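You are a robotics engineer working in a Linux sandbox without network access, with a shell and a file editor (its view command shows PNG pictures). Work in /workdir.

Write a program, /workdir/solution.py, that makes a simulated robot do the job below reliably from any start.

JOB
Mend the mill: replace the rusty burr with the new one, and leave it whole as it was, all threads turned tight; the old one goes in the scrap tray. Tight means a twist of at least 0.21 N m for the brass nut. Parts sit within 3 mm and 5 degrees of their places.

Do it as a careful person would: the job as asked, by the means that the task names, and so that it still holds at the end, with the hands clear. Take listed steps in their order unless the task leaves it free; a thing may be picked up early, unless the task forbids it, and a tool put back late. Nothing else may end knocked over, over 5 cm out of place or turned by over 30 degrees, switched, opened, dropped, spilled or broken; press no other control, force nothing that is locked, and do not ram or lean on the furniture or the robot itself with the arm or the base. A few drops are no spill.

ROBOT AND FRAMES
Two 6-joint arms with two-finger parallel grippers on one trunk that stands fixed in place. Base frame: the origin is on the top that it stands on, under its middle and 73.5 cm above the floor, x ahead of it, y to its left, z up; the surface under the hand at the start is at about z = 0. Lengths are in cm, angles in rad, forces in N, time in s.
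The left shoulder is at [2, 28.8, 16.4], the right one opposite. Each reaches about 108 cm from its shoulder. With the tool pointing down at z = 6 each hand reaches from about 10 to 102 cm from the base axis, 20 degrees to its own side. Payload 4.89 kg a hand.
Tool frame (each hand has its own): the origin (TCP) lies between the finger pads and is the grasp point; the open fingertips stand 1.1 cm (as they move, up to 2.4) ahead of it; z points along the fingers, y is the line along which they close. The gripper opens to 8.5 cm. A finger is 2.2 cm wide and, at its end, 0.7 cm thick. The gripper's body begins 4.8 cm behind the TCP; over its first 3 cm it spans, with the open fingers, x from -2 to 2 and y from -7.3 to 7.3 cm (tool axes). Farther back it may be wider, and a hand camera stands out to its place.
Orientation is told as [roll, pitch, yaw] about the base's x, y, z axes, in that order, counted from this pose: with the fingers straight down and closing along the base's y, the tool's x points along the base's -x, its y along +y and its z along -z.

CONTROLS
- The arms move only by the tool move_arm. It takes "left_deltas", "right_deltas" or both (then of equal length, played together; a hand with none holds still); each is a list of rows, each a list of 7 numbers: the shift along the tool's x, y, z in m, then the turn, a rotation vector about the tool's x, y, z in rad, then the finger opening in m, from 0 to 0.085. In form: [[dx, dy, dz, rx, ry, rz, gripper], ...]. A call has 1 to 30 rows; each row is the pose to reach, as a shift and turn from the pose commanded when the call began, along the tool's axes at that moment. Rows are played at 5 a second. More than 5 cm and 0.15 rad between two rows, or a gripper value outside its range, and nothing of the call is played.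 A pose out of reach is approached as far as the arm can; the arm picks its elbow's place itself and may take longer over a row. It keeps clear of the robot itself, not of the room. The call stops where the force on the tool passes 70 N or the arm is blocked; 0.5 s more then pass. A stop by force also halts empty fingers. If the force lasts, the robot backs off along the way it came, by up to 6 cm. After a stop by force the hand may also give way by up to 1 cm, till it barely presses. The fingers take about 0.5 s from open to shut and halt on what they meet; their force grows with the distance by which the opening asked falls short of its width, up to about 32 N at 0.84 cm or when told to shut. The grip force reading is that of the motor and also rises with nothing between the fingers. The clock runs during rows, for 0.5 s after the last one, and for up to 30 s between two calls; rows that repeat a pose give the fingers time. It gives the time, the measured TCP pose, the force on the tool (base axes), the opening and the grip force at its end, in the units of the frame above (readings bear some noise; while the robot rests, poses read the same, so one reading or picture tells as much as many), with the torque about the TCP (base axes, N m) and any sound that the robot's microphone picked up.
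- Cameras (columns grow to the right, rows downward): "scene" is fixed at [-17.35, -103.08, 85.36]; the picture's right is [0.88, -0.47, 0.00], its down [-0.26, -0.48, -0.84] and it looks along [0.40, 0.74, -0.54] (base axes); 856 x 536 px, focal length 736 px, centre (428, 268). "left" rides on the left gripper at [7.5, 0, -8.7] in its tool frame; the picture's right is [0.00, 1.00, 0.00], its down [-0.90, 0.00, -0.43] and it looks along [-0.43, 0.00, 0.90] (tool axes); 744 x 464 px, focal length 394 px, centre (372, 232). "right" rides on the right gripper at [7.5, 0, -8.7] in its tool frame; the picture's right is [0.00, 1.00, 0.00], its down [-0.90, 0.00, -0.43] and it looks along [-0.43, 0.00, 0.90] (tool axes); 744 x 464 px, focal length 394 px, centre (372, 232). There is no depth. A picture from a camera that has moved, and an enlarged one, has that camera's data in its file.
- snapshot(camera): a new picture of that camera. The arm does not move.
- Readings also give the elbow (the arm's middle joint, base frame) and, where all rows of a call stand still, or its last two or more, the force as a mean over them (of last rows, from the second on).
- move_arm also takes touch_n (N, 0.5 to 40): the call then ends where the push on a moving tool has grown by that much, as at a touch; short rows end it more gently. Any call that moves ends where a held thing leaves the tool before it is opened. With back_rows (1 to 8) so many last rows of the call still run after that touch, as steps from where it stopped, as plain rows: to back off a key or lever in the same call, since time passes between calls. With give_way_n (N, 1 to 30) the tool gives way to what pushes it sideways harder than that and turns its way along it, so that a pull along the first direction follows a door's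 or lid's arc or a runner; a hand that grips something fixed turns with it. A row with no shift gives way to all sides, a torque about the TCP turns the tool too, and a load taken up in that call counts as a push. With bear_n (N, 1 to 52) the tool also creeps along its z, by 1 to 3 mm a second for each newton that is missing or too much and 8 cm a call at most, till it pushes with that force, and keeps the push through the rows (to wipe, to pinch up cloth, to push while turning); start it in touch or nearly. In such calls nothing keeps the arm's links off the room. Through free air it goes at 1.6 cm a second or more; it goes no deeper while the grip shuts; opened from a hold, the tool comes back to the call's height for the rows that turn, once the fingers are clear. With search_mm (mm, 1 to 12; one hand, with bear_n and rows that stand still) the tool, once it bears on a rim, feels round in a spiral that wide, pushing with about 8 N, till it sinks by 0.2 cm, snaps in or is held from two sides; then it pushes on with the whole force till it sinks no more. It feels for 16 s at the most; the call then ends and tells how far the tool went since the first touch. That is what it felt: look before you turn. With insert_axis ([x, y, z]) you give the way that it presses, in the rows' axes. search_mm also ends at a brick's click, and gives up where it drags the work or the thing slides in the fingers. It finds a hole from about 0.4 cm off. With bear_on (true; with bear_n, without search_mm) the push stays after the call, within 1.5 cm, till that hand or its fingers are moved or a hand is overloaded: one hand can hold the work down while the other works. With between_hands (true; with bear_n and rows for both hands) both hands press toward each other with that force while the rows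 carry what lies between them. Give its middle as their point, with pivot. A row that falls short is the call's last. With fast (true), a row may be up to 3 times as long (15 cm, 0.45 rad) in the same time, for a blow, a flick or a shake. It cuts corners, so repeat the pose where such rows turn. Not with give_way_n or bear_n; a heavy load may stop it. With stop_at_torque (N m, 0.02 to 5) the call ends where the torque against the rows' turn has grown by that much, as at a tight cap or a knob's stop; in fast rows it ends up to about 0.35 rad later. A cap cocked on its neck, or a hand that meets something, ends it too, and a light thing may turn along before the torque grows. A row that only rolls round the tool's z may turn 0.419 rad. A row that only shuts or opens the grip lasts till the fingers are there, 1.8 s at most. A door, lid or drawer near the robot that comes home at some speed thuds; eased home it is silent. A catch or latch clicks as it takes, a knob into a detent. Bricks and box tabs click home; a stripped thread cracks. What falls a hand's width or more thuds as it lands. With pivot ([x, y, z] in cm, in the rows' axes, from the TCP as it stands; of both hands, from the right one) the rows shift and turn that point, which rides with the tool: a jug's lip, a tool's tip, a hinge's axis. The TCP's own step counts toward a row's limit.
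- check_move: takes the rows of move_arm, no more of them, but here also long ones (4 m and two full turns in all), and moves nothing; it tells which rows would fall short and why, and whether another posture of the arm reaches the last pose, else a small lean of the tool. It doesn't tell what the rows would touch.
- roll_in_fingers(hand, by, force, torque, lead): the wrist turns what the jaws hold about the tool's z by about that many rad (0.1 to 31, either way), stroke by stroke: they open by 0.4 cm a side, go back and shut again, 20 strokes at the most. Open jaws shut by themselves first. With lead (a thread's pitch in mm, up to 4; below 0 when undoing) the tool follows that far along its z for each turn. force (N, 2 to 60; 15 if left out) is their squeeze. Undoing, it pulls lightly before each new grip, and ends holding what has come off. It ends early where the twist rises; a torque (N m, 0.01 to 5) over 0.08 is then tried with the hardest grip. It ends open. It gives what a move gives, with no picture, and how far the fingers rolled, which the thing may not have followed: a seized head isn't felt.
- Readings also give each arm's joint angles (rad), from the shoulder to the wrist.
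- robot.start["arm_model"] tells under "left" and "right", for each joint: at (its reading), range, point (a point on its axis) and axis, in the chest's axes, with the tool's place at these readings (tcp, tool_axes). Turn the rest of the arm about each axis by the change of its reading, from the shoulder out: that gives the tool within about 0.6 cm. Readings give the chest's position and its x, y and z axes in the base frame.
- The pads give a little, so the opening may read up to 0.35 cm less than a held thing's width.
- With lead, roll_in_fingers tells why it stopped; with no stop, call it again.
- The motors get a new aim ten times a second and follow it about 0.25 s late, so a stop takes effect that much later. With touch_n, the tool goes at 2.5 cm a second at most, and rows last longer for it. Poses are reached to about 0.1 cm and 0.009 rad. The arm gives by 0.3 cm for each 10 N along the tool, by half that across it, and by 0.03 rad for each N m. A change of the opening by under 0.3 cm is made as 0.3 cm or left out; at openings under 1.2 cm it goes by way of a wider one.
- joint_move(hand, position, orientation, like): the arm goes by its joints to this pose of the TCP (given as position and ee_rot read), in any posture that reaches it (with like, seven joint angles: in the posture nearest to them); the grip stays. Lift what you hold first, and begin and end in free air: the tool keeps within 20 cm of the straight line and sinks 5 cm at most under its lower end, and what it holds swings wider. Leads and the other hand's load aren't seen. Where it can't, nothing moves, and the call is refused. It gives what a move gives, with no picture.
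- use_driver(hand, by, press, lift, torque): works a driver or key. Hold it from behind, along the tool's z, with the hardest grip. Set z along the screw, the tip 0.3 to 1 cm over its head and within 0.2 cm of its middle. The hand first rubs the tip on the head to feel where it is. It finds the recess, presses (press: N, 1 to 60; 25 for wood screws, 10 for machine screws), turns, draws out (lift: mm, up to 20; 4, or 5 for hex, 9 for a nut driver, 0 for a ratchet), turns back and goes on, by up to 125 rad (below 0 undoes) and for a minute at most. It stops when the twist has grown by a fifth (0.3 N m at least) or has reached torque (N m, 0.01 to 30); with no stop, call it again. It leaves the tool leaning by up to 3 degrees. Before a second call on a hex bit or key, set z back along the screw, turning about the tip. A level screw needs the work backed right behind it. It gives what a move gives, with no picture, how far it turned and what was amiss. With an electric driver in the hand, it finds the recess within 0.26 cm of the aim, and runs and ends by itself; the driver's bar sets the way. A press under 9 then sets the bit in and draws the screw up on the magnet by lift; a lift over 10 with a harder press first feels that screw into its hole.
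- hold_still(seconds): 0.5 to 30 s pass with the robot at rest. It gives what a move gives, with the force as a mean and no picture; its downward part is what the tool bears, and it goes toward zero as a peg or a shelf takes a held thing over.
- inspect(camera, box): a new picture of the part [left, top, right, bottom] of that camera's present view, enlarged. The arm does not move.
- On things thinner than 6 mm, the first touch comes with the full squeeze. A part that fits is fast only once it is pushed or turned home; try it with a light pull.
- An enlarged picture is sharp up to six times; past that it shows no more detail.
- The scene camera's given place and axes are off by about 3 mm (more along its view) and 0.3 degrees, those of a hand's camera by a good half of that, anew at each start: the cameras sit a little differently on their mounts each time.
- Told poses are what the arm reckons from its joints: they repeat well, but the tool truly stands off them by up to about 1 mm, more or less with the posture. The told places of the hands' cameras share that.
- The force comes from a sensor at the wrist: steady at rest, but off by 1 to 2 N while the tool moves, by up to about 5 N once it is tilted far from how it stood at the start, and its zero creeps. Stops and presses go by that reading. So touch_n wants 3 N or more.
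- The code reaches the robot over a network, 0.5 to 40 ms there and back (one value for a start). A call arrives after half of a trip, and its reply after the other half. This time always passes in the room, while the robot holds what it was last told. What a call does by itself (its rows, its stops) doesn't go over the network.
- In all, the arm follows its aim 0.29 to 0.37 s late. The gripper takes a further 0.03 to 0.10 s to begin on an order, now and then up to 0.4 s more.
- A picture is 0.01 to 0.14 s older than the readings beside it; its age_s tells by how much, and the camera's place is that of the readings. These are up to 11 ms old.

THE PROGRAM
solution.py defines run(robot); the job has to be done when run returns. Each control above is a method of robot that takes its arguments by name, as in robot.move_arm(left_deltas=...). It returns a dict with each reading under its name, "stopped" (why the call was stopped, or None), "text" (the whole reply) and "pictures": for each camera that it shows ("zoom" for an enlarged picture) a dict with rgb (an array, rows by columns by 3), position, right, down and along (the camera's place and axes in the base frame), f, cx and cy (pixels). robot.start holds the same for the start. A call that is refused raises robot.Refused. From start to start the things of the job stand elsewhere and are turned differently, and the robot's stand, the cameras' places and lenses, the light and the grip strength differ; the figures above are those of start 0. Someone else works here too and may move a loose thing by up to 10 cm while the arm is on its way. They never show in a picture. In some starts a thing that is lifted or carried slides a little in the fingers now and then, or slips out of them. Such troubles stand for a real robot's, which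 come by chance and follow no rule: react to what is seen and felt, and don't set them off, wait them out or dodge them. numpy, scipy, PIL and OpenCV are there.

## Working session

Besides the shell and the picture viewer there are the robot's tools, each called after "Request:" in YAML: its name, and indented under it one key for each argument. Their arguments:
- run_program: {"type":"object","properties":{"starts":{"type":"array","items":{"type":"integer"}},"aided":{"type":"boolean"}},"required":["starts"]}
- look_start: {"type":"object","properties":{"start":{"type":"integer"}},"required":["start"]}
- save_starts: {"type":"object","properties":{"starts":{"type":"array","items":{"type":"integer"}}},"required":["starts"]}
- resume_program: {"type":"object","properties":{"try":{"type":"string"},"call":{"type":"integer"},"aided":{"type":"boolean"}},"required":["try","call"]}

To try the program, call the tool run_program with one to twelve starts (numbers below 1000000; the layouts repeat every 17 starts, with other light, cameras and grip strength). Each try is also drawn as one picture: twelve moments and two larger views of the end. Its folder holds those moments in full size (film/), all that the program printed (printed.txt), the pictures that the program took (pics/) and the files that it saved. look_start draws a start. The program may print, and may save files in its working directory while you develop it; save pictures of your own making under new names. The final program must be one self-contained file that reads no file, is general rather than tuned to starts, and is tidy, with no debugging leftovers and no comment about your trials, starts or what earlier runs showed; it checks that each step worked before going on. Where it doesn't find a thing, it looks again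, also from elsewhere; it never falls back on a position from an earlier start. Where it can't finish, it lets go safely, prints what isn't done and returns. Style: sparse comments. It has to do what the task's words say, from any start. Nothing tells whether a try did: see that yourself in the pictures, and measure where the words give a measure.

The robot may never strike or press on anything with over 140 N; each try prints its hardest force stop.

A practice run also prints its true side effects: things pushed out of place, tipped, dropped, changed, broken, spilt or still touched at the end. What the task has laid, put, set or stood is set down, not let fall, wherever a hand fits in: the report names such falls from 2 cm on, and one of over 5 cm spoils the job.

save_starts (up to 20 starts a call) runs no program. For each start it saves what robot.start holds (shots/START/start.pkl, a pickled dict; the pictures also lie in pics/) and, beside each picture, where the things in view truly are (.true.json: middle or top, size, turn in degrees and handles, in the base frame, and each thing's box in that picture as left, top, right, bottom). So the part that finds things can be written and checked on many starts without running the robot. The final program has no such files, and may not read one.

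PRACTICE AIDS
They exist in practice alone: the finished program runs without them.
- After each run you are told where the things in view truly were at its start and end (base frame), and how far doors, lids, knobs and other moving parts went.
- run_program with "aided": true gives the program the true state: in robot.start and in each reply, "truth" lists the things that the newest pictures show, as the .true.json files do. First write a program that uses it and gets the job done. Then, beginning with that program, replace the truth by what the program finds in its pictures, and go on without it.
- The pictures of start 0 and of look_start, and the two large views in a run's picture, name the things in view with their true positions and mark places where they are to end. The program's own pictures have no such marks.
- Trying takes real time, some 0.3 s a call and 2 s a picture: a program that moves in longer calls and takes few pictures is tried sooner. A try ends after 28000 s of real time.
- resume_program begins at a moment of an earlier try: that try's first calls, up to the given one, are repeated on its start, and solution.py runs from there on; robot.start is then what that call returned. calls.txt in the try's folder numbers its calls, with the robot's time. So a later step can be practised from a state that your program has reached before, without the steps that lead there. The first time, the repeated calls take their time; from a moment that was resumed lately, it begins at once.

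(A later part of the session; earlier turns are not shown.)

```bash
cd /workdir && cat src/a_vision.py
```

```text
"""Replace the mill's burr. Lengths are in cm, angles in rad, poses in the base frame.

The right hand does all the work. Every part is located by fitting its edge model to
pictures of the hand camera, both where it rests and while it is held.
"""
import itertools

import cv2
import numpy as np
from scipy.ndimage import distance_transform_edt
from scipy.spatial.transform import Rotation

PI = np.pi
UP = np.array([0.0, 0.0, 1.0])


# ---------------------------------------------------------------- geometry

def wrap(angle, period=2 * PI):
    return (angle + period / 2) % period - period / 2


def unit(v):
    return v / np.maximum(np.linalg.norm(v, axis=-1, keepdims=True), 1e-9)


def turn(rotvec):
    return cv2.Rodrigues(np.asarray(rotvec, float))[0]


def heading(yaw):
    return np.stack([np.cos(yaw), np.sin(yaw), np.zeros_like(yaw)], -1)


def steps(half, step):
    count = int(np.ceil(half / step - 1e-6))
    return np.arange(-count, count + 1) * step


def grid(*axes):
    return np.stack(np.meshgrid(*axes, indexing="ij"), -1).reshape(-1, len(axes)).astype(float)


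class Pose:
    def __init__(self, p=(0, 0, 0), R=np.eye(3)):
        self.p, self.R = np.array(p, float), np.array(R, float)

    def __matmul__(self, other):
        return Pose(self(other.p), self.R @ other.R)

    def __call__(self, points):
        return np.asarray(points) @ self.R.T + self.p

    @property
    def inverse(self):
        return Pose(-self.R.T @ self.p, self.R.T)

    @property
    def yaw(self):
        return np.arctan2(self.R[1, 0] - self.R[0, 1], self.R[0, 0] + self.R[1, 1])

    @property
    def tilt(self):
        return np.arccos(np.clip(self.R[2, 2], -1, 1))

    def shifted(self, shift):
        return Pose(self.p + shift, self.R)

    def raised(self, height):
        return self.shifted(height * UP)

    def at_height(self, z):
        return self.raised(z - self.p[2])

    def spun(self, angle):
        return self @ upright(yaw=angle)


def upright(p=(0, 0, 0), yaw=0.0, pitch=0.0):
    return Pose(p, turn(yaw * UP) @ turn([0, pitch, 0]))


# ---------------------------------------------------------------- part models
# An edge point holds its place, its tangent and the normals of the two faces beside it;
# it shows where just one of these faces the camera. Creases are made to show always.

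TOP, CREASE, BOTTOM = 1, 0, -1


def edge(points, tangents, kind):
    tangents = unit(tangents)
    cap = np.tile(UP * (kind or 1), (len(points), 1))
    return np.hstack([points, tangents, cap, np.cross(tangents, UP) if kind else -cap])


def ring(radius, z, count, kind=CREASE, x=0.0):
    out = heading(np.arange(count) * 2 * PI / count)
    return edge(radius * out + [x, 0, z], np.cross(UP, out), kind)


def line(start, end, count, kind=CREASE):
    span = np.subtract(end, start)
    return edge(start + np.linspace(0.12, 0.88, count)[:, None] * span, np.tile(span, (count, 1)), kind)


def square(half, z, count, kind=CREASE):
    corners = [(half, half, z), (-half, half, z), (-half, -half, z), (half, -half, z)]
    return np.vstack([line(corners[i - 1], corners[i], count, kind) for i in range(4)])


def flutes(radius, depth, number, z):
    a = np.arange(number * 6) * 2 * PI / (number * 6)
    r, out = (radius + depth * np.cos(number * a))[:, None], heading(a)
    return edge(r * out + z * UP, r * np.cross(UP, out) - (depth * number * np.sin(number * a))[:, None] * out, CREASE)


def wall(r0, r1, z0, z1, count, x=0.0):
    """The outline of a cone or cylinder, from whichever side it is seen."""
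    a, t = grid(np.arange(60) * PI / 30, np.linspace(0.1, 0.9, count)).T
    along = (r1 - r0) * heading(a) + (z1 - z0) * UP
    faces = [(z1 - z0) * heading(a + side * PI / 60) + (r0 - r1) * UP for side in (-1, 1)]
    return np.hstack([r0 * heading(a) + [x, 0, z0] + t[:, None] * along, unit(along), *faces])


class Solid:
    """A box or, with radii (outer and inner, at foot and top), the ring that fills that box."""

    def __init__(self, low, high, radii=None):
        self.low, self.high, self.radii = np.minimum(low, high), np.maximum(low, high), radii

    def holds(self, points, skin):
        if self.radii is None:
            return np.ones(points.shape[:-1], bool)
        t = (points[..., 2] - self.low[2]) / (self.high[2] - self.low[2])
        r = np.linalg.norm(points[..., :2] - (self.low + self.high)[:2] / 2, axis=-1)
        out0, out1, in0, in1 = self.radii
        return (r < out0 + t * (out1 - out0) - skin) & (r > in0 + t * (in1 - in0) + (skin if in0 else -1))

    def hides(self, points, eye, skin=0.05):
        ray = eye - points + 1e-9
        a, b = (self.low + skin - points) / ray, (self.high - skin - points) / ray
        enter, leave = np.maximum(np.minimum(a, b).max(1), 0), np.minimum(np.maximum(a, b).min(1), 1)
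        hit = enter < leave
        if self.radii is not None and hit.any():
            t = np.linspace(enter[hit], leave[hit], 12, axis=1)[..., None]
            hit[hit] = self.holds(points[hit, None] + t * ray[hit, None], skin).any(1)
        return hit

    def samples(self, step=0.7):
        points = grid(*[np.linspace(a, b, int((b - a) / step) + 2) for a, b in zip(self.low, self.high)])
        return points[self.holds(points, -0.2)]


def block(half, z0, z1):
    return Solid((-half, -half, z0), (half, half, z1))


def lathe(r0, r1, z0, z1, bore=(0, 0), x=0.0):
    r = max(r0, r1)
    return Solid((x - r, -r, z0), (x + r, r, z1), (r0, r1, *bore))


class Shape:
    """Round edges do not depend on the part's yaw; keyed ones repeat with its period."""

    def __init__(self, round_edges, keyed_edges, period, solids, patch):
        self.edges = np.vstack(round_edges + keyed_edges)
        self.keyed = np.arange(len(self.edges)) >= sum(map(len, round_edges))
        self.period, self.solids, self.patch = period, solids, patch[:, :3]
        self.bulk = np.vstack([solid.samples() for solid in solids])
        self.radius = np.linalg.norm(self.bulk[:, :2], axis=1).max()
        self.height = max(solid.high[2] for solid in solids)
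        self.middle = (self.bulk.min(0) + self.bulk.max(0)) / 2


PLATE_Z, SHOULDER_Z, STUD_Z = 8.5, 18.4, 20.7
EAR_X = (-4.7, 4.7)

BASE = Shape(
    [ring(0.3, STUD_Z, 16), ring(0.59, SHOULDER_Z, 20, TOP)],
    [square(6.56, 8.46, 14, TOP), square(6.58, 7.8, 14, BOTTOM)] + [ring(0.18, 9.95, 8, x=x) for x in EAR_X],
    PI / 2,
    [block(8.15, 0, 1.4), block(6, 1.4, 7.8), block(6.56, 7.8, 8.46), lathe(0.6, 0.6, PLATE_Z, SHOULDER_Z),
     lathe(0.4, 0.4, SHOULDER_Z, STUD_Z - 0.15)],
    square(6.0, PLATE_Z, 8))
BURR = Shape(
    [ring(0.68, 9.8, 28), ring(1.5, 8.45, 36), ring(1.5, 3.0, 36), ring(2.95, 0.03, 40), wall(1.5, 1.5, 3.0, 8.45, 10),
     wall(2.95, 1.6, 0, 3.0, 5)],
    [square(0.97, 9.78, 8)],
    PI / 2,
    [lathe(2.9, 1.5, 0, 3.0), lathe(1.5, 1.5, 3.0, 8.45), block(0.97, 8.45, 9.78)],
    np.vstack([ring(1.52, z, 12) for z in (4, 5.5, 7)] + [ring(0.85, 9.82, 12)]))
HOPPER = Shape(
    [ring(5.6, 7.4, 56), ring(5.18, 7.4, 56), ring(5.18, 5.85, 48), ring(5.6, 5.8, 48, BOTTOM), ring(2.1, 3.0, 28),
     ring(3.78, 0, 36, BOTTOM)],
    [e for x in EAR_X for e in (ring(1.02, 0.84, 24, TOP, x), ring(1.02, 0, 24, BOTTOM, x), ring(0.45, 0.84, 14, x=x))],
    PI,
    [lathe(5.6, 5.6, 5.8, 7.4, (5.18, 5.18)), lathe(2.5, 5.6, 3.0, 5.85, (2.1, 5.18)),
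     lathe(3.78, 3.6, 0, 2.9, (3.3, 2.3))] + [lathe(1.02, 1.02, 0, 0.84, (0.42, 0.42), x) for x in EAR_X],
    ring(5.39, 7.42, 32))
CRANK = Shape(
    [],
    [square(1.68, 1.37, 8, TOP), square(1.68, 0.03, 8, BOTTOM), square(1.09, 1.39, 6), wall(1.38, 1.38, 2.5, 3.8, 3, 9.8),
     ring(1.35, 3.95, 24, TOP, 9.8)]
    + [line(*[(x, side * 0.78, z) for x in (5.2 + 3.4 * side, 5.2 - 3.4 * side)], 16, kind)
       for side in (-1, 1) for z, kind in ((0.8, TOP), (0.1, BOTTOM))],
    2 * PI,
    [Solid((-1.68, side * 1.09, 0), (1.68, side * 1.68, 1.38)) for side in (-1, 1)]
    + [Solid((side * 1.09, -1.68, 0), (side * 1.68, 1.68, 1.38)) for side in (-1, 1)]
    + [Solid((1.6, -0.78, 0.1), (10.6, 0.78, 0.8)), lathe(0.6, 1.38, 0.8, 2.4, x=9.8), lathe(1.38, 1.35, 2.4, 4.0, x=9.8)],
    np.vstack([line((2, 0, 0.82), (8, 0, 0.82), 12), square(1.4, 1.4, 3)]))
SPACER = Shape(
    [ring(1.405, 0.9, 56), ring(0.51, 0.9, 24), ring(1.405, 0, 36, BOTTOM)], [], 0,
    [lathe(1.4, 1.4, 0, 0.9, (0.45, 0.45))],
    ring(0.95, 0.92, 16))
NUT = Shape(
    [ring(1.5, 1.7, 32), ring(0.49, 1.7, 16)], [flutes(1.495, 0.065, 16, 1.7)], PI / 8,
    [lathe(1.44, 1.44, 0, 1.7, (0.45, 0.45))],
    ring(1.0, 1.72, 16))
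TRAY = Shape(
    [], [square(6.0, 2.8, 10, TOP), square(5.8, 0, 10, BOTTOM), square(5.74, 2.8, 10, BOTTOM)], PI / 2,
    [Solid((-6, side * 5.7, 0), (6, side * 6, 2.8)) for side in (-1, 1)]
    + [Solid((side * 5.7, -6, 0), (side * 6, 6, 2.8)) for side in (-1, 1)] + [block(5.8, 0, 0.4)],
    square(4.2, 0.42, 5))

# Hue in degrees and saturation, each from and to.
GREEN, COPPER, BRASS = (90, 200, 0.12, 1), (10, 42, 0.35, 1), (33, 65, 0.4, 1)
RED, RUST, STEEL = (-25, 15, 0.35, 1), (-25, 35, 0.25, 1), (-60, 300, 0, 0.27)


class Body:
    def __init__(self, name, shape, colour, pose=None):
        self.name, self.shape, self.colour, self.pose = name, shape, colour, pose


# ---------------------------------------------------------------- seeing
# The hand frame is the tool frame turned over, so that its z is up while the fingers point down.

TOOL_AXES = np.diag([-1.0, 1.0, -1.0])
CAMERA_PITCH = 0.4449
CAMERA = Pose((-7.51, 0, 8.73), turn([0, -CAMERA_PITCH, 0]) @ [[0, 1, 0], [1, 0, 0], [0, 0, -1]])
FOCAL, WIDTH, HEIGHT = 394.3, 744, 464


def finger_reach(opening):
    return np.sqrt(5.715 ** 2 - (opening / 2 - 0.6) ** 2) - 3.33


def finger_solids(opening):
    tip, y = -finger_reach(opening), opening / 2
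    boxes = [((-1.2, y, tip - 0.1), (1.2, y + 0.9, tip + 3.9)), ((-1.0, y + 0.7, tip + 0.3), (1.0, y + 2.3, tip + 4)),
             ((-1.7, y, tip + 3.5), (1.7, 7.5, 9))]
    return [Solid(np.multiply(a, (1, side, 1)), np.multiply(b, (1, side, 1))) for a, b in boxes for side in (-1, 1)]


class View:
    """A picture with the hand's pose. The mount's error is an array shared by all views."""

    def __init__(self, picture, hand, opening, mount_error):
        self.rgb = np.asarray(picture["rgb"], np.float32)
        self.f, self.centre = picture["f"], np.array([picture["cx"], picture["cy"]]) - 0.5
        self.hand, self.mount_error = hand, mount_error
        self.fingers = finger_solids(opening)
        self.slopes = self.gradients(self.rgb)
        self.noise = max(0.6, float(np.median(np.linalg.norm(self.slopes[0][::4, ::4], axis=2))))
        self.fields = {}

    @staticmethod
    def gradients(image):
        smooth = cv2.GaussianBlur(image, (0, 0), 0.8)
        return [cv2.Sobel(smooth, cv2.CV_32F, dx, 1 - dx, scale=1 / 8) for dx in (1, 0)]

    def camera(self, extra=0.0):
        error = self.mount_error + extra
        return self.hand @ Pose(CAMERA.p + error[:3], turn(error[3:]) @ CAMERA.R)

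    def project(self, points, extra=0.0):
        seen = self.camera(extra).inverse(points)
        return self.centre + self.f * seen[..., :2] / np.maximum(seen[..., 2:], 0.1)

    def scale(self, point):
        return self.f / max(self.camera().inverse(point)[2], 1.0)

    def shows(self, points, occluders):
        eye, pixels = self.camera().p, self.project(points)
        clear = ((pixels > 3) & (pixels < np.array(self.rgb.shape[1::-1]) - 4)).all(1)
        for solids, pose in [(self.fingers, self.hand), *occluders]:
            local, local_eye = pose.inverse(points), pose.inverse(eye)
            for solid in solids:
                if clear.any():
                    clear[clear] = ~solid.hides(local[clear], local_eye)
        return clear

    def outline(self, shape, pose, others, rough=False):
        """The shape's visible edge points, in its own frame, and their normals in the picture."""
        edges = shape.edges[~shape.keyed] if rough else shape.edges
        sight = pose.inverse(self.camera().p) - edges[:, :3]
        edges = edges[(sight * edges[:, 6:9]).sum(1) * (sight * edges[:, 9:]).sum(1) <= 0]
        edges = edges[self.shows(pose(edges[:, :3]), [(shape.solids, pose), *others])]
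        along = unit(self.project(pose(edges[:, :3] + 0.01 * edges[:, 3:6])) - self.project(pose(edges[:, :3])))
        return edges[:, :3], along[:, ::-1] * (-1, 1)

    @staticmethod
    def sample(image, pixels):
        pixels = pixels.astype(np.float32)
        return cv2.remap(image, pixels[..., 0], pixels[..., 1], cv2.INTER_LINEAR)

    def edge_offsets(self, pixels, normals, reach):
        """How far along each normal the likeliest edge lies; nan where there is none."""
        offsets = steps(reach + 1, 1.0)
        across = pixels[:, None] + normals[:, None] * offsets[:, None]
        sideways = normals[:, None, ::-1] * (-1, 1)
        slope = sum(self.sample(self.slopes[axis], across + shift * sideways) * normals[:, axis, None, None]
                    for axis in (0, 1) for shift in (-1.5, 0, 1.5))
        strength = np.linalg.norm(slope, axis=2) / 3
        before, here, after = strength[:, :-2], strength[:, 1:-1], strength[:, 2:]
        peaks = (here >= before) & (here > after) & (here > 2.5 * self.noise)
        merit = peaks * np.sqrt(here) * np.exp(-1.2 * (offsets[1:-1] / reach) ** 2)
        best = np.arange(len(pixels)), merit.argmax(1)
        fraction = 0.5 * (before - after)[best] / np.minimum((before + after - 2 * here)[best], -1e-6)
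        return np.where(merit[best] > 0, offsets[1:-1][best[1]] + fraction, np.nan)

    def edge_match(self, pixels, normals, tolerance):
        """Near 1 where an edge with that normal lies within so many pixels, near 0 in clutter."""
        level = max(0, round(2 * np.log2(tolerance / 2)))
        shrink = 2 ** (-level / 2)
        if level not in self.fields:
            gx, gy = self.gradients(cv2.resize(self.rgb, None, fx=shrink, fy=shrink, interpolation=cv2.INTER_AREA))
            xx, yy, xy = (gx * gx).sum(2), (gy * gy).sum(2), (gx * gy).sum(2)
            field = np.dstack([xx - yy, 2 * xy]) / (xx + yy + 25)[..., None]
            self.fields[level] = cv2.GaussianBlur(field, (0, 0), 0.8)
        doubled = np.c_[normals[:, 0] ** 2 - normals[:, 1] ** 2, 2 * normals[:, 0] * normals[:, 1]]
        return (self.sample(self.fields[level], (pixels + 0.5) * shrink - 0.5) * doubled).sum(2)

    def shows_bare_top(self, points):
        """Whether the points fall in a wide, grey patch without edges."""
        steepness = np.linalg.norm(np.dstack(self.slopes), axis=2)
        smooth = cv2.erode(np.uint8(steepness < max(5.0, 4 * self.noise)), np.ones((3, 3)))
        _, labels = cv2.connectedComponents(smooth, connectivity=4)
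        bare = np.zeros(labels.shape, np.float32)
        for label in np.flatnonzero(np.bincount(labels.ravel())[1:] > 0.03 * labels.size) + 1:
            colour = self.rgb[labels == label].mean(0)
            bare[labels == label] = colour.min() > max(60, 0.72 * colour.max())
        return self.sample(bare, self.project(points)[None])[0] > 0.5


def occluders(bodies):
    return [(body.shape.solids, body.pose) for body in bodies]


def search(views, shape, poses, shifts, step, others=(), rough=False):
    """For each pose, the best of its shifts; as (score, pose), the best first."""
    found, others = [], occluders(others)
    for pose in poses:
        total, count = np.zeros(len(shifts)), 20
        for view in views:
            points, normals = view.outline(shape, pose, others, rough)
            if len(points):
                pixels = view.project(pose(points) + shifts[:, None])
                total += view.edge_match(pixels, normals, step * view.scale(pose(shape.middle))).sum(1)
                count += len(points)
        found.append((total.max() / count, pose.shifted(shifts[total.argmax()])))
    return sorted(found, key=lambda item: -item[0])


def colour_share(views, body, pose, others=()):
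    """The share of the body's visible surface that has its colour."""
    points, hiding = pose(body.shape.patch), [(body.shape.solids, pose), *occluders(others)]
    colours = [view.sample(view.rgb, view.project(points)[None])[0][view.shows(points, hiding)] for view in views]
    colours = np.vstack(colours)
    if len(colours) < 4:
        return 1.0
    hue, saturation, _ = cv2.cvtColor(colours[None] / 255, cv2.COLOR_RGB2HSV)[0].T
    hue, (low, high, dull, vivid) = (hue + 60) % 360 - 60, body.colour
    return np.mean((hue >= low) & (hue <= high) & (saturation >= dull) & (saturation <= vivid))


# How far a fit may stray from its first guess: shifts along, and turns about, the base axes.
RESTING = (0.5, 0.5, 0.004, 0.0002, 0.0002, 0.1)
SEATED = (0.3, 0.3, 0.1, 0.02, 0.02, 0.1)
FREE = (0.5, 0.5, 0.5, 0.1, 0.1, 0.1)


def fit(views, items, others=(), reaches=(0.15, 0.08, 0.05, 0.04), calibrate=False):
    """Fits (shape, pose, spread) items to the pictures' edges, and the camera's mount if asked.

    Returns (share of the edge points that were matched, pose) for each item.
    """
    spread = np.concatenate([item[2] for item in items] + [[0.2] * 3 + [0.003] * 3] * calibrate)
    x, others = np.zeros(len(spread)), occluders(others)

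    def placed(x, i):
        shape, pose, _ = items[i]
        rotation, pivot = turn(x[6 * i + 3:6 * i + 6]), pose(shape.middle)
        return Pose(pivot + rotation @ (pose.p - pivot) + x[6 * i:6 * i + 3], rotation @ pose.R)

    def misses(x, match):
        view, i, points, targets, normals, noise = match
        return ((view.project(placed(x, i)(points), x[-6:] * calibrate) - targets) * normals).sum(1) / noise

    for reach in reaches:
        matches, visible = [], np.full(len(items), 10.0)
        for view, i in itertools.product(views, range(len(items))):
            shape, pose = items[i][0], placed(x, i)
            hiding = others + [(items[j][0].solids, placed(x, j)) for j in range(len(items)) if j != i]
            points, normals = view.outline(shape, pose, hiding)
            if len(points):
                scale, pixels = view.scale(pose(shape.middle)), view.project(pose(points), x[-6:] * calibrate)
                offsets = view.edge_offsets(pixels, normals, max(2.5, reach * scale))
                ok = ~np.isnan(offsets)
                targets = (pixels + normals * offsets[:, None])[ok]
                matches.append((view, i, points[ok], targets, normals[ok], np.hypot(0.6, 0.015 * scale)))
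                visible[i] += len(points)
        for _ in range(4):
            normal, right = np.diag(spread ** -2.0), -x / spread ** 2
            for match in matches:
                miss, slopes = misses(x, match), np.zeros((len(match[2]), len(x)))
                for k in [*range(6 * match[1], 6 * match[1] + 6), *range(6 * len(items), len(x))]:
                    slopes[:, k] = (misses(x + 1e-4 * np.eye(len(x))[k], match) - miss) / 1e-4
                weighted = slopes.T * 0.3 / (1 + (miss * 0.04 / reach) ** 2)
                normal, right = normal + weighted @ slopes, right - weighted @ miss
            x = x + np.linalg.solve(normal, right)
    matched = np.zeros(len(items))
    for match in matches:
        matched[match[1]] += np.sum(np.abs(misses(x, match)) < 2)
    if calibrate:
        views[0].mount_error += x[-6:]
    return [(matched[i] / visible[i], placed(x, i)) for i in range(len(items))]
```

```bash
cd /workdir && cat src/b_hand.py && cat dev/harness.py && cat dev/build.sh dev/log.sh
```

```text
# ---------------------------------------------------------------- the arm

class Unfinished(Exception):
    """The job cannot go on."""


class Mishap(Exception):
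    """A step failed and may be tried again."""


OPEN = 8.5
ARM_BASE, WRIST_OFFSET, WRIST_RANGE = np.array([6.0, -42.0]), 13.3, 2.8


def from_state(state):
    return Pose(state[:3], Rotation.from_euler("xyz", state[3:]).as_matrix())


def arm_yaw(point):
    x, y = point[:2] - ARM_BASE
    return np.arctan2(y, x) - np.arcsin(min(1.0, WRIST_OFFSET / np.hypot(x, y)))


def to_state(pose):
    """Position, roll, pitch and the yaw that lies within the wrist's turn."""
    roll, pitch, yaw = Rotation.from_matrix(pose.R).as_euler("xyz")
    return np.r_[pose.p, roll, pitch, arm_yaw(pose.p) + wrap(yaw - arm_yaw(pose.p))]


def wrist_turn(pose):
    return abs(to_state(pose)[5] - arm_yaw(pose.p))


def between(start, goal, pace, turn_pace=0.13):
    change = goal - start
    angle = np.linalg.norm(change[3:5]) + abs(change[5])
    count = max(1, int(np.ceil(max(np.linalg.norm(change[:3]) / pace, angle / turn_pace))))
    return np.linspace(start, goal, count + 1)[1:]


def as_rows(start, states, opening):
    moves = [from_state(start).inverse @ from_state(state) for state in states]
    return [np.r_[TOOL_AXES @ move.p / 100, TOOL_AXES @ Rotation.from_matrix(move.R).as_rotvec(), opening / 100].tolist()
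            for move in moves]


class Hand:
    """The right hand. Rows count from the pose last commanded, which is kept in `aim`."""

    def __init__(self, robot):
        self.robot, self.reading = robot, dict(robot.start)
        self.mount_error, self.bias = np.zeros(6), np.zeros(6)
        self.opening = min(self.width, OPEN)
        self.take_in(robot.start["pictures"]["right"])
        self.aim = self.state

    def call(self, control, **arguments):
        reply = getattr(self.robot, control)(**arguments)
        self.reading.update(reply)
        return reply

    @property
    def state(self):
        state = np.r_[self.reading["right_position"], self.reading["right_ee_rot"]] + self.bias
        joints = self.reading["right_joint angles"]
        state[5] = joints[0] - joints[-1] + wrap(state[5] - joints[0] + joints[-1])
        return state

    @property
    def pose(self):
        return from_state(self.state)

    @property
    def width(self):
        return self.reading["right_gripper_width"]

    @property
    def force(self):
        return np.array(self.reading["right_contact_force"])

    def take_in(self, picture):
        axes = np.transpose([picture["right"], picture["down"], picture["along"]])
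        pose = Pose(picture["position"], Rotation.from_matrix(axes).as_matrix()) @ CAMERA.inverse
        difference = to_state(pose) - self.state
        self.bias += np.r_[difference[:3], wrap(difference[3:])]
        return View(picture, pose, self.width, self.mount_error)

    def look(self, points=None):
        """A picture, enlarged round the points if any are given."""
        if points is not None:
            seen = (self.pose @ CAMERA).inverse(points)
            size = np.array([WIDTH, HEIGHT])
            pixels = size / 2 + FOCAL * seen[:, :2] / np.maximum(seen[:, 2:], 1)
            share = max(((np.ptp(pixels, axis=0) + 30) / size).max(), 1 / 4)
            if share < 0.8:
                corner = np.clip((pixels.min(0) + pixels.max(0) - share * size) / 2, 0, (1 - share) * size)
                box = np.r_[corner, corner + share * size].round().astype(int).tolist()
                return self.take_in(self.call("inspect", camera="right", box=box)["pictures"]["zoom"])
        return self.take_in(self.call("snapshot", camera="right")["pictures"]["right"])

    def move(self, pose, pace=4.0, rest=0, **options):
        """Goes there in a straight line. Returns why it stopped early, or None."""
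        states = between(self.aim, to_state(pose), pace)
        for first in range(0, len(states), 22):
            part = list(states[first:first + 22])
            part += part[-1:] * rest * (first + 22 >= len(states))
            reply = self.call("move_arm", right_deltas=as_rows(self.aim, part, self.opening), **options)
            way = part[-1] - self.aim
            if reply["stopped"] and "on the row" in reply["text"] and way[:3].any():
                self.aim = self.aim + way * ((self.state - self.aim)[:3] @ way[:3]) / (way[:3] @ way[:3])
            elif reply["stopped"] or "out of reach" in reply["text"] or "bear_n" in options:
                self.aim = self.state
            else:
                self.aim = part[-1]
            if reply["stopped"] or "out of reach" in reply["text"]:
                return reply["stopped"] or "out of reach"

    def go(self, pose, pace=4.0, rest=0):
        """A move through free air, after which the aim is drawn toward where the hand came to stand."""
        stopped = self.move(pose, pace, rest)
        if stopped:
            raise Mishap(stopped)
        self.aim += 0.4 * (self.state - self.aim)

    def align(self, pose):
        """Goes there, and corrects until the hand stands within half a millimetre sideways."""
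        self.go(pose, pace=2.0, rest=1)
        for _ in range(6):
            miss = to_state(pose) - self.state
            if np.linalg.norm(miss[:2]) < 0.05:
                return
            self.go(from_state(self.aim + 0.8 * miss), rest=1)

    def descend(self, z, push=4.0):
        """Straight down to that height. Returns whether a touch ended it."""
        return bool(self.move(from_state(self.aim).at_height(z), pace=0.3, touch_n=push))

    def spin(self, yaw, pace=0.4, **options):
        """Rolls about the tool's own axis to that yaw. Returns whether it was stopped."""
        by = yaw - self.aim[5]
        angles = np.linspace(0, by, int(np.ceil(abs(by) / pace)) + 1)[1:]
        rows = [[0, 0, 0, 0, 0, -angle, self.opening / 100] for angle in angles.tolist()]
        stopped = self.call("move_arm", right_deltas=rows, **options)["stopped"]
        self.aim = to_state(from_state(self.aim).spun(self.state[5] - self.aim[5] if stopped else by))
        return bool(stopped)

    def twist(self):
        """The torque about the vertical, as a mean of several readings."""
        return np.mean([self.call("hold_still", seconds=0.5)["right_torque"][2] for _ in range(4)])

    def grip(self, opening):
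        self.opening = opening
        self.move(from_state(self.aim), rest=2)

    def reaches(self, *poses):
        states = [self.aim]
        for pose in poses:
            states += list(between(states[-1], to_state(pose), 20.0, 1.0))
        if np.ptp(np.array(states)[:, 5]) > 2 * PI:
            return False
        return "fall short" not in self.robot.check_move(right_deltas=as_rows(self.aim, states[1:], self.opening))["text"]


def park_left(robot):
    start = np.r_[robot.start["left_position"], robot.start["left_ee_rot"]]
    states = between(start, np.array([45, 63, 52, 0, 0, 0.5]), 4.0)
    for first in range(0, len(states), 30):
        robot.move_arm(left_deltas=as_rows(start, states[first:first + 30], OPEN))
        start = states[first:first + 30][-1]


# ================= dev harness
import time as _time, pickle as _pickle, traceback as _tb, os as _os
exec_draw=1
def overlay(view, bodies, others=(), size=(595,371), text=''):
    im=np.clip(view.rgb,0,255).astype(np.uint8).copy()
    for shape,pose in bodies:
        pts,n=view.outline(shape,pose,list(others)+[(s.solids,p) for s,p in bodies if p is not pose])
        if not len(pts): continue
        px=view.project(pose(pts)); sc=view.scale(pose(shape.middle)); off=view.edge_offsets(px,n,max(2.5,.04*sc))
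        good=np.abs(np.nan_to_num(off,nan=99))<2*np.hypot(.6,.015*sc)
        for q,g in zip(px,good): cv2.circle(im,(int(round(q[0]*8)),int(round(q[1]*8))),14 if sc>20 else 7,(0,255,0) if g else (255,0,255),-1,cv2.LINE_AA,3)
    im=cv2.resize(im,size,interpolation=cv2.INTER_AREA)
    cv2.putText(im,text,(3,14),cv2.FONT_HERSHEY_SIMPLEX,.45,(255,255,0),1,cv2.LINE_AA)
    return im
def sheet(ims,path,cols=3):
    ims=list(ims)
    while len(ims)%cols: ims.append(ims[0]*0)
    cv2.imwrite(path,np.vstack([np.hstack(ims[i:i+cols]) for i in range(0,len(ims),cols)])[...,::-1])
_TRUE={}; _IMS=[]; _N=[0]; _J=[None]; _DEPTH=[0]
_NAMES={'mill':'mill base','hopper':'mill hopper','crank':'mill crank'}
def _f(v,n=2): return '['+' '.join('%.*f'%(n,x) for x in v)+']'
_LOG=open('log.txt','w',buffering=1)
def _log(*a): print('%4d'%_N[0],' '*_DEPTH[0],*a,file=_LOG)
class _Robot:
    def __init__(s,r): s._r=r; s.start=r.start; s.Refused=r.Refused
    def __getattr__(s,n):
        def call(**kw):
            o=getattr(s._r,n)(**kw); _N[0]+=1
            if o.get('truth'):
                _TRUE.clear(); _TRUE.update({t['name']:t for t in o['truth']})
            snd=[l for l in o['text'].split('\n') if any(w in l for w in ('sound','heard','microphone','out of reach'))]
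            if n=='roll_in_fingers' or 'search_mm' in kw or 'bear_n' in kw:
                _log(n,{k:v for k,v in kw.items() if 'delt' not in k},' | '.join(l for l in o['text'].split('\n') if not any(x in l for x in ('chest','elbow','joint','left_'))).replace('right_',''))
            elif n=='check_move':
                if 'fall short' in o['text']: _log('check',len(kw['right_deltas']),o['text'][27:200])
            elif 'torque grew' in (o.get('stopped') or ''): _log('torque stop',o['right_torque'])
            elif o.get('stopped') or snd:
                _log('stop:',(o.get('stopped') or '')[:90].replace('the force on the tool changed by as much as was asked','TOUCH'),snd or '',o.get('right_position'),'F',o.get('right_contact_force'),'w',o.get('right_gripper_width'))
            return o
        return call
def _truth(name):
    t=_TRUE.get(_NAMES.get(name,name))
    return 'TRUE %s y%s t%s z%s'%(t['centre'][:2],t['yaw'],t['tilt'],t['foot_top_z'][0]) if t else ''
_fit=fit
def fit(views,items,others=(),*a,**k):
    r=_fit(views,items,others,*a,**k); _J[0].lastfit=(views,items,others,r); _J[0].fits=getattr(_J[0],'fits',[])[-2:]+[(*r[0],views[0])]; return r
def _show(name,hand=None):
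    views,items,others,r=_J[0].lastfit
    q,p=r[0]; w=hand@p if hand else p
    _log('%s q%.2f %s y%.1f t%.1f'%(name,q,_f(w.p),np.degrees(w.yaw),np.degrees(w.tilt)),('grasp %s rpy%s'%(_f(p.p),_f(Rotation.from_matrix(p.R).as_euler('xyz',degrees=True),1)) if hand else ''),_truth(name),'#%d'%len(_IMS))
    _IMS.append(overlay(views[-1],[(it[0],x[1]) for it,x in zip(items,r)],occluders(others),(446,278),'#%d %s %.2f'%(len(_IMS),name,q)))
def _wrap(cls,name,before=None,after=None):
    if not hasattr(cls,name): return
    f=getattr(cls,name)
    def g(self,*a,**k):
        if before: before(self,*a,**k)
        _DEPTH[0]+=bool(before)
        try: r=f(self,*a,**k)
        except Exception as e:
            if not getattr(e,'_seen',0): _log('!!',name,type(e).__name__,e); e._seen=1
            if after and name.startswith('check'):
                try: after(self,None,*a,**k)
                except Exception: pass
            raise
        finally: _DEPTH[0]-=bool(before)
        if after: after(self,r,*a,**k)
        return r
    setattr(cls,name,g)
def _head(name): return lambda j,*a,**k:_log('==',name,*[getattr(x,'name','') for x in a],'t=%.0f'%j.hand.reading['time'])
for _n in ('survey','calibrate','unscrew','lay_aside','scrap','mount','tighten','recover','right_up','inspect_mill'): _wrap(Job,_n,_head(_n))
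_wrap(Job,'check_mill',after=lambda j,r,*a,**k:_show('mill'))
_wrap(Job,'check_resting',after=lambda j,r,b,**k:b not in j.stack and _show(b.name))
def _cg(j,r,**k):
    j.lastfit=j.lastfit[:3]+([max(j.fits[-2:] if j.fits[-2:][0][2] is j.fits[-1][2] else j.fits[-1:],key=lambda x:x[0])[:2]],)
    _show(j.held.name,j.hand.pose); h=j.hand
    if j.held is j.crank: _log('F',h.force,'T hand',_f(h.pose.R.T@h.reading['right_torque']))
_wrap(Job,'check_grasp',after=_cg)
_wrap(Job,'check_seated',after=lambda j,r,b,*a,**k:_show(b.name))
_wrap(Job,'calibrate',after=lambda j,r:_log('mount',_f(j.hand.mount_error[:3],3),_f(j.hand.mount_error[3:]*1e3,1),[(b.name,round(getattr(b,'share',0),2)) for b in j.bodies if hasattr(b,'share')],_f(j.base.pose.p),'yaw %.1f crank %.1f'%(np.degrees(j.base.pose.yaw),np.degrees(j.crank.pose.yaw)),_truth('mill')))
_wrap(Hand,'align',after=lambda h,r,p:_log('align miss mm',_f((h.state-to_state(p))[:3]*10,1),'mrad',_f((h.state-to_state(p))[3:]*1e3,0)))
_wrap(Hand,'grip',after=lambda h,r,o:o==0 and _log('grip w',h.width,'F',h.force))
_wrap(Hand,'twist',after=lambda h,r:_log('twist %.3f yaw %.3f'%(r,h.state[5]),h.reading['right_position']))
_init=Job.__init__
def _i(j,r): _J[0]=j; _init(j,r)
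Job.__init__=_i
_run=run
def run(robot):
    t=_time.time()
    try: _run(_Robot(robot))
    except Exception: _log('CRASH',_tb.format_exc()[-900:])
    _log('end; real %.0f s, cpu %.0f s'%(_time.time()-t,_time.process_time()))
    for k in range(0,len(_IMS),16): sheet(_IMS[k:k+16],'fits%d.jpg'%(k//16),4)
#!/bin/bash
# usage: build.sh [extra files]; the harness sends its log to log.txt
cd /workdir; cat src/a_vision.py src/b_hand.py src/c_job.py "$@" > solution.py; python3 -m py_compile solution.py
#!/bin/bash
# log.sh RUN [grep -v pattern]
grep -v -e '^  File' -e '^    ' -e '~~^' /workdir/runs/$1/log.txt | grep -v -e "${2:-zzzz}" > /dev/null
grep -E '^ *[0-9]+ ' /workdir/runs/$1/log.txt | grep -v -E "${2:-zzzz}" | sed -e 's/stopped in row [0-9]* (right hand): //; s/, / /g; s/np.float64//g; s/the force on the tool changed by as much as was.*F/TOUCH F/; s/  */ /g' | cut -c1-${3:-170}
```

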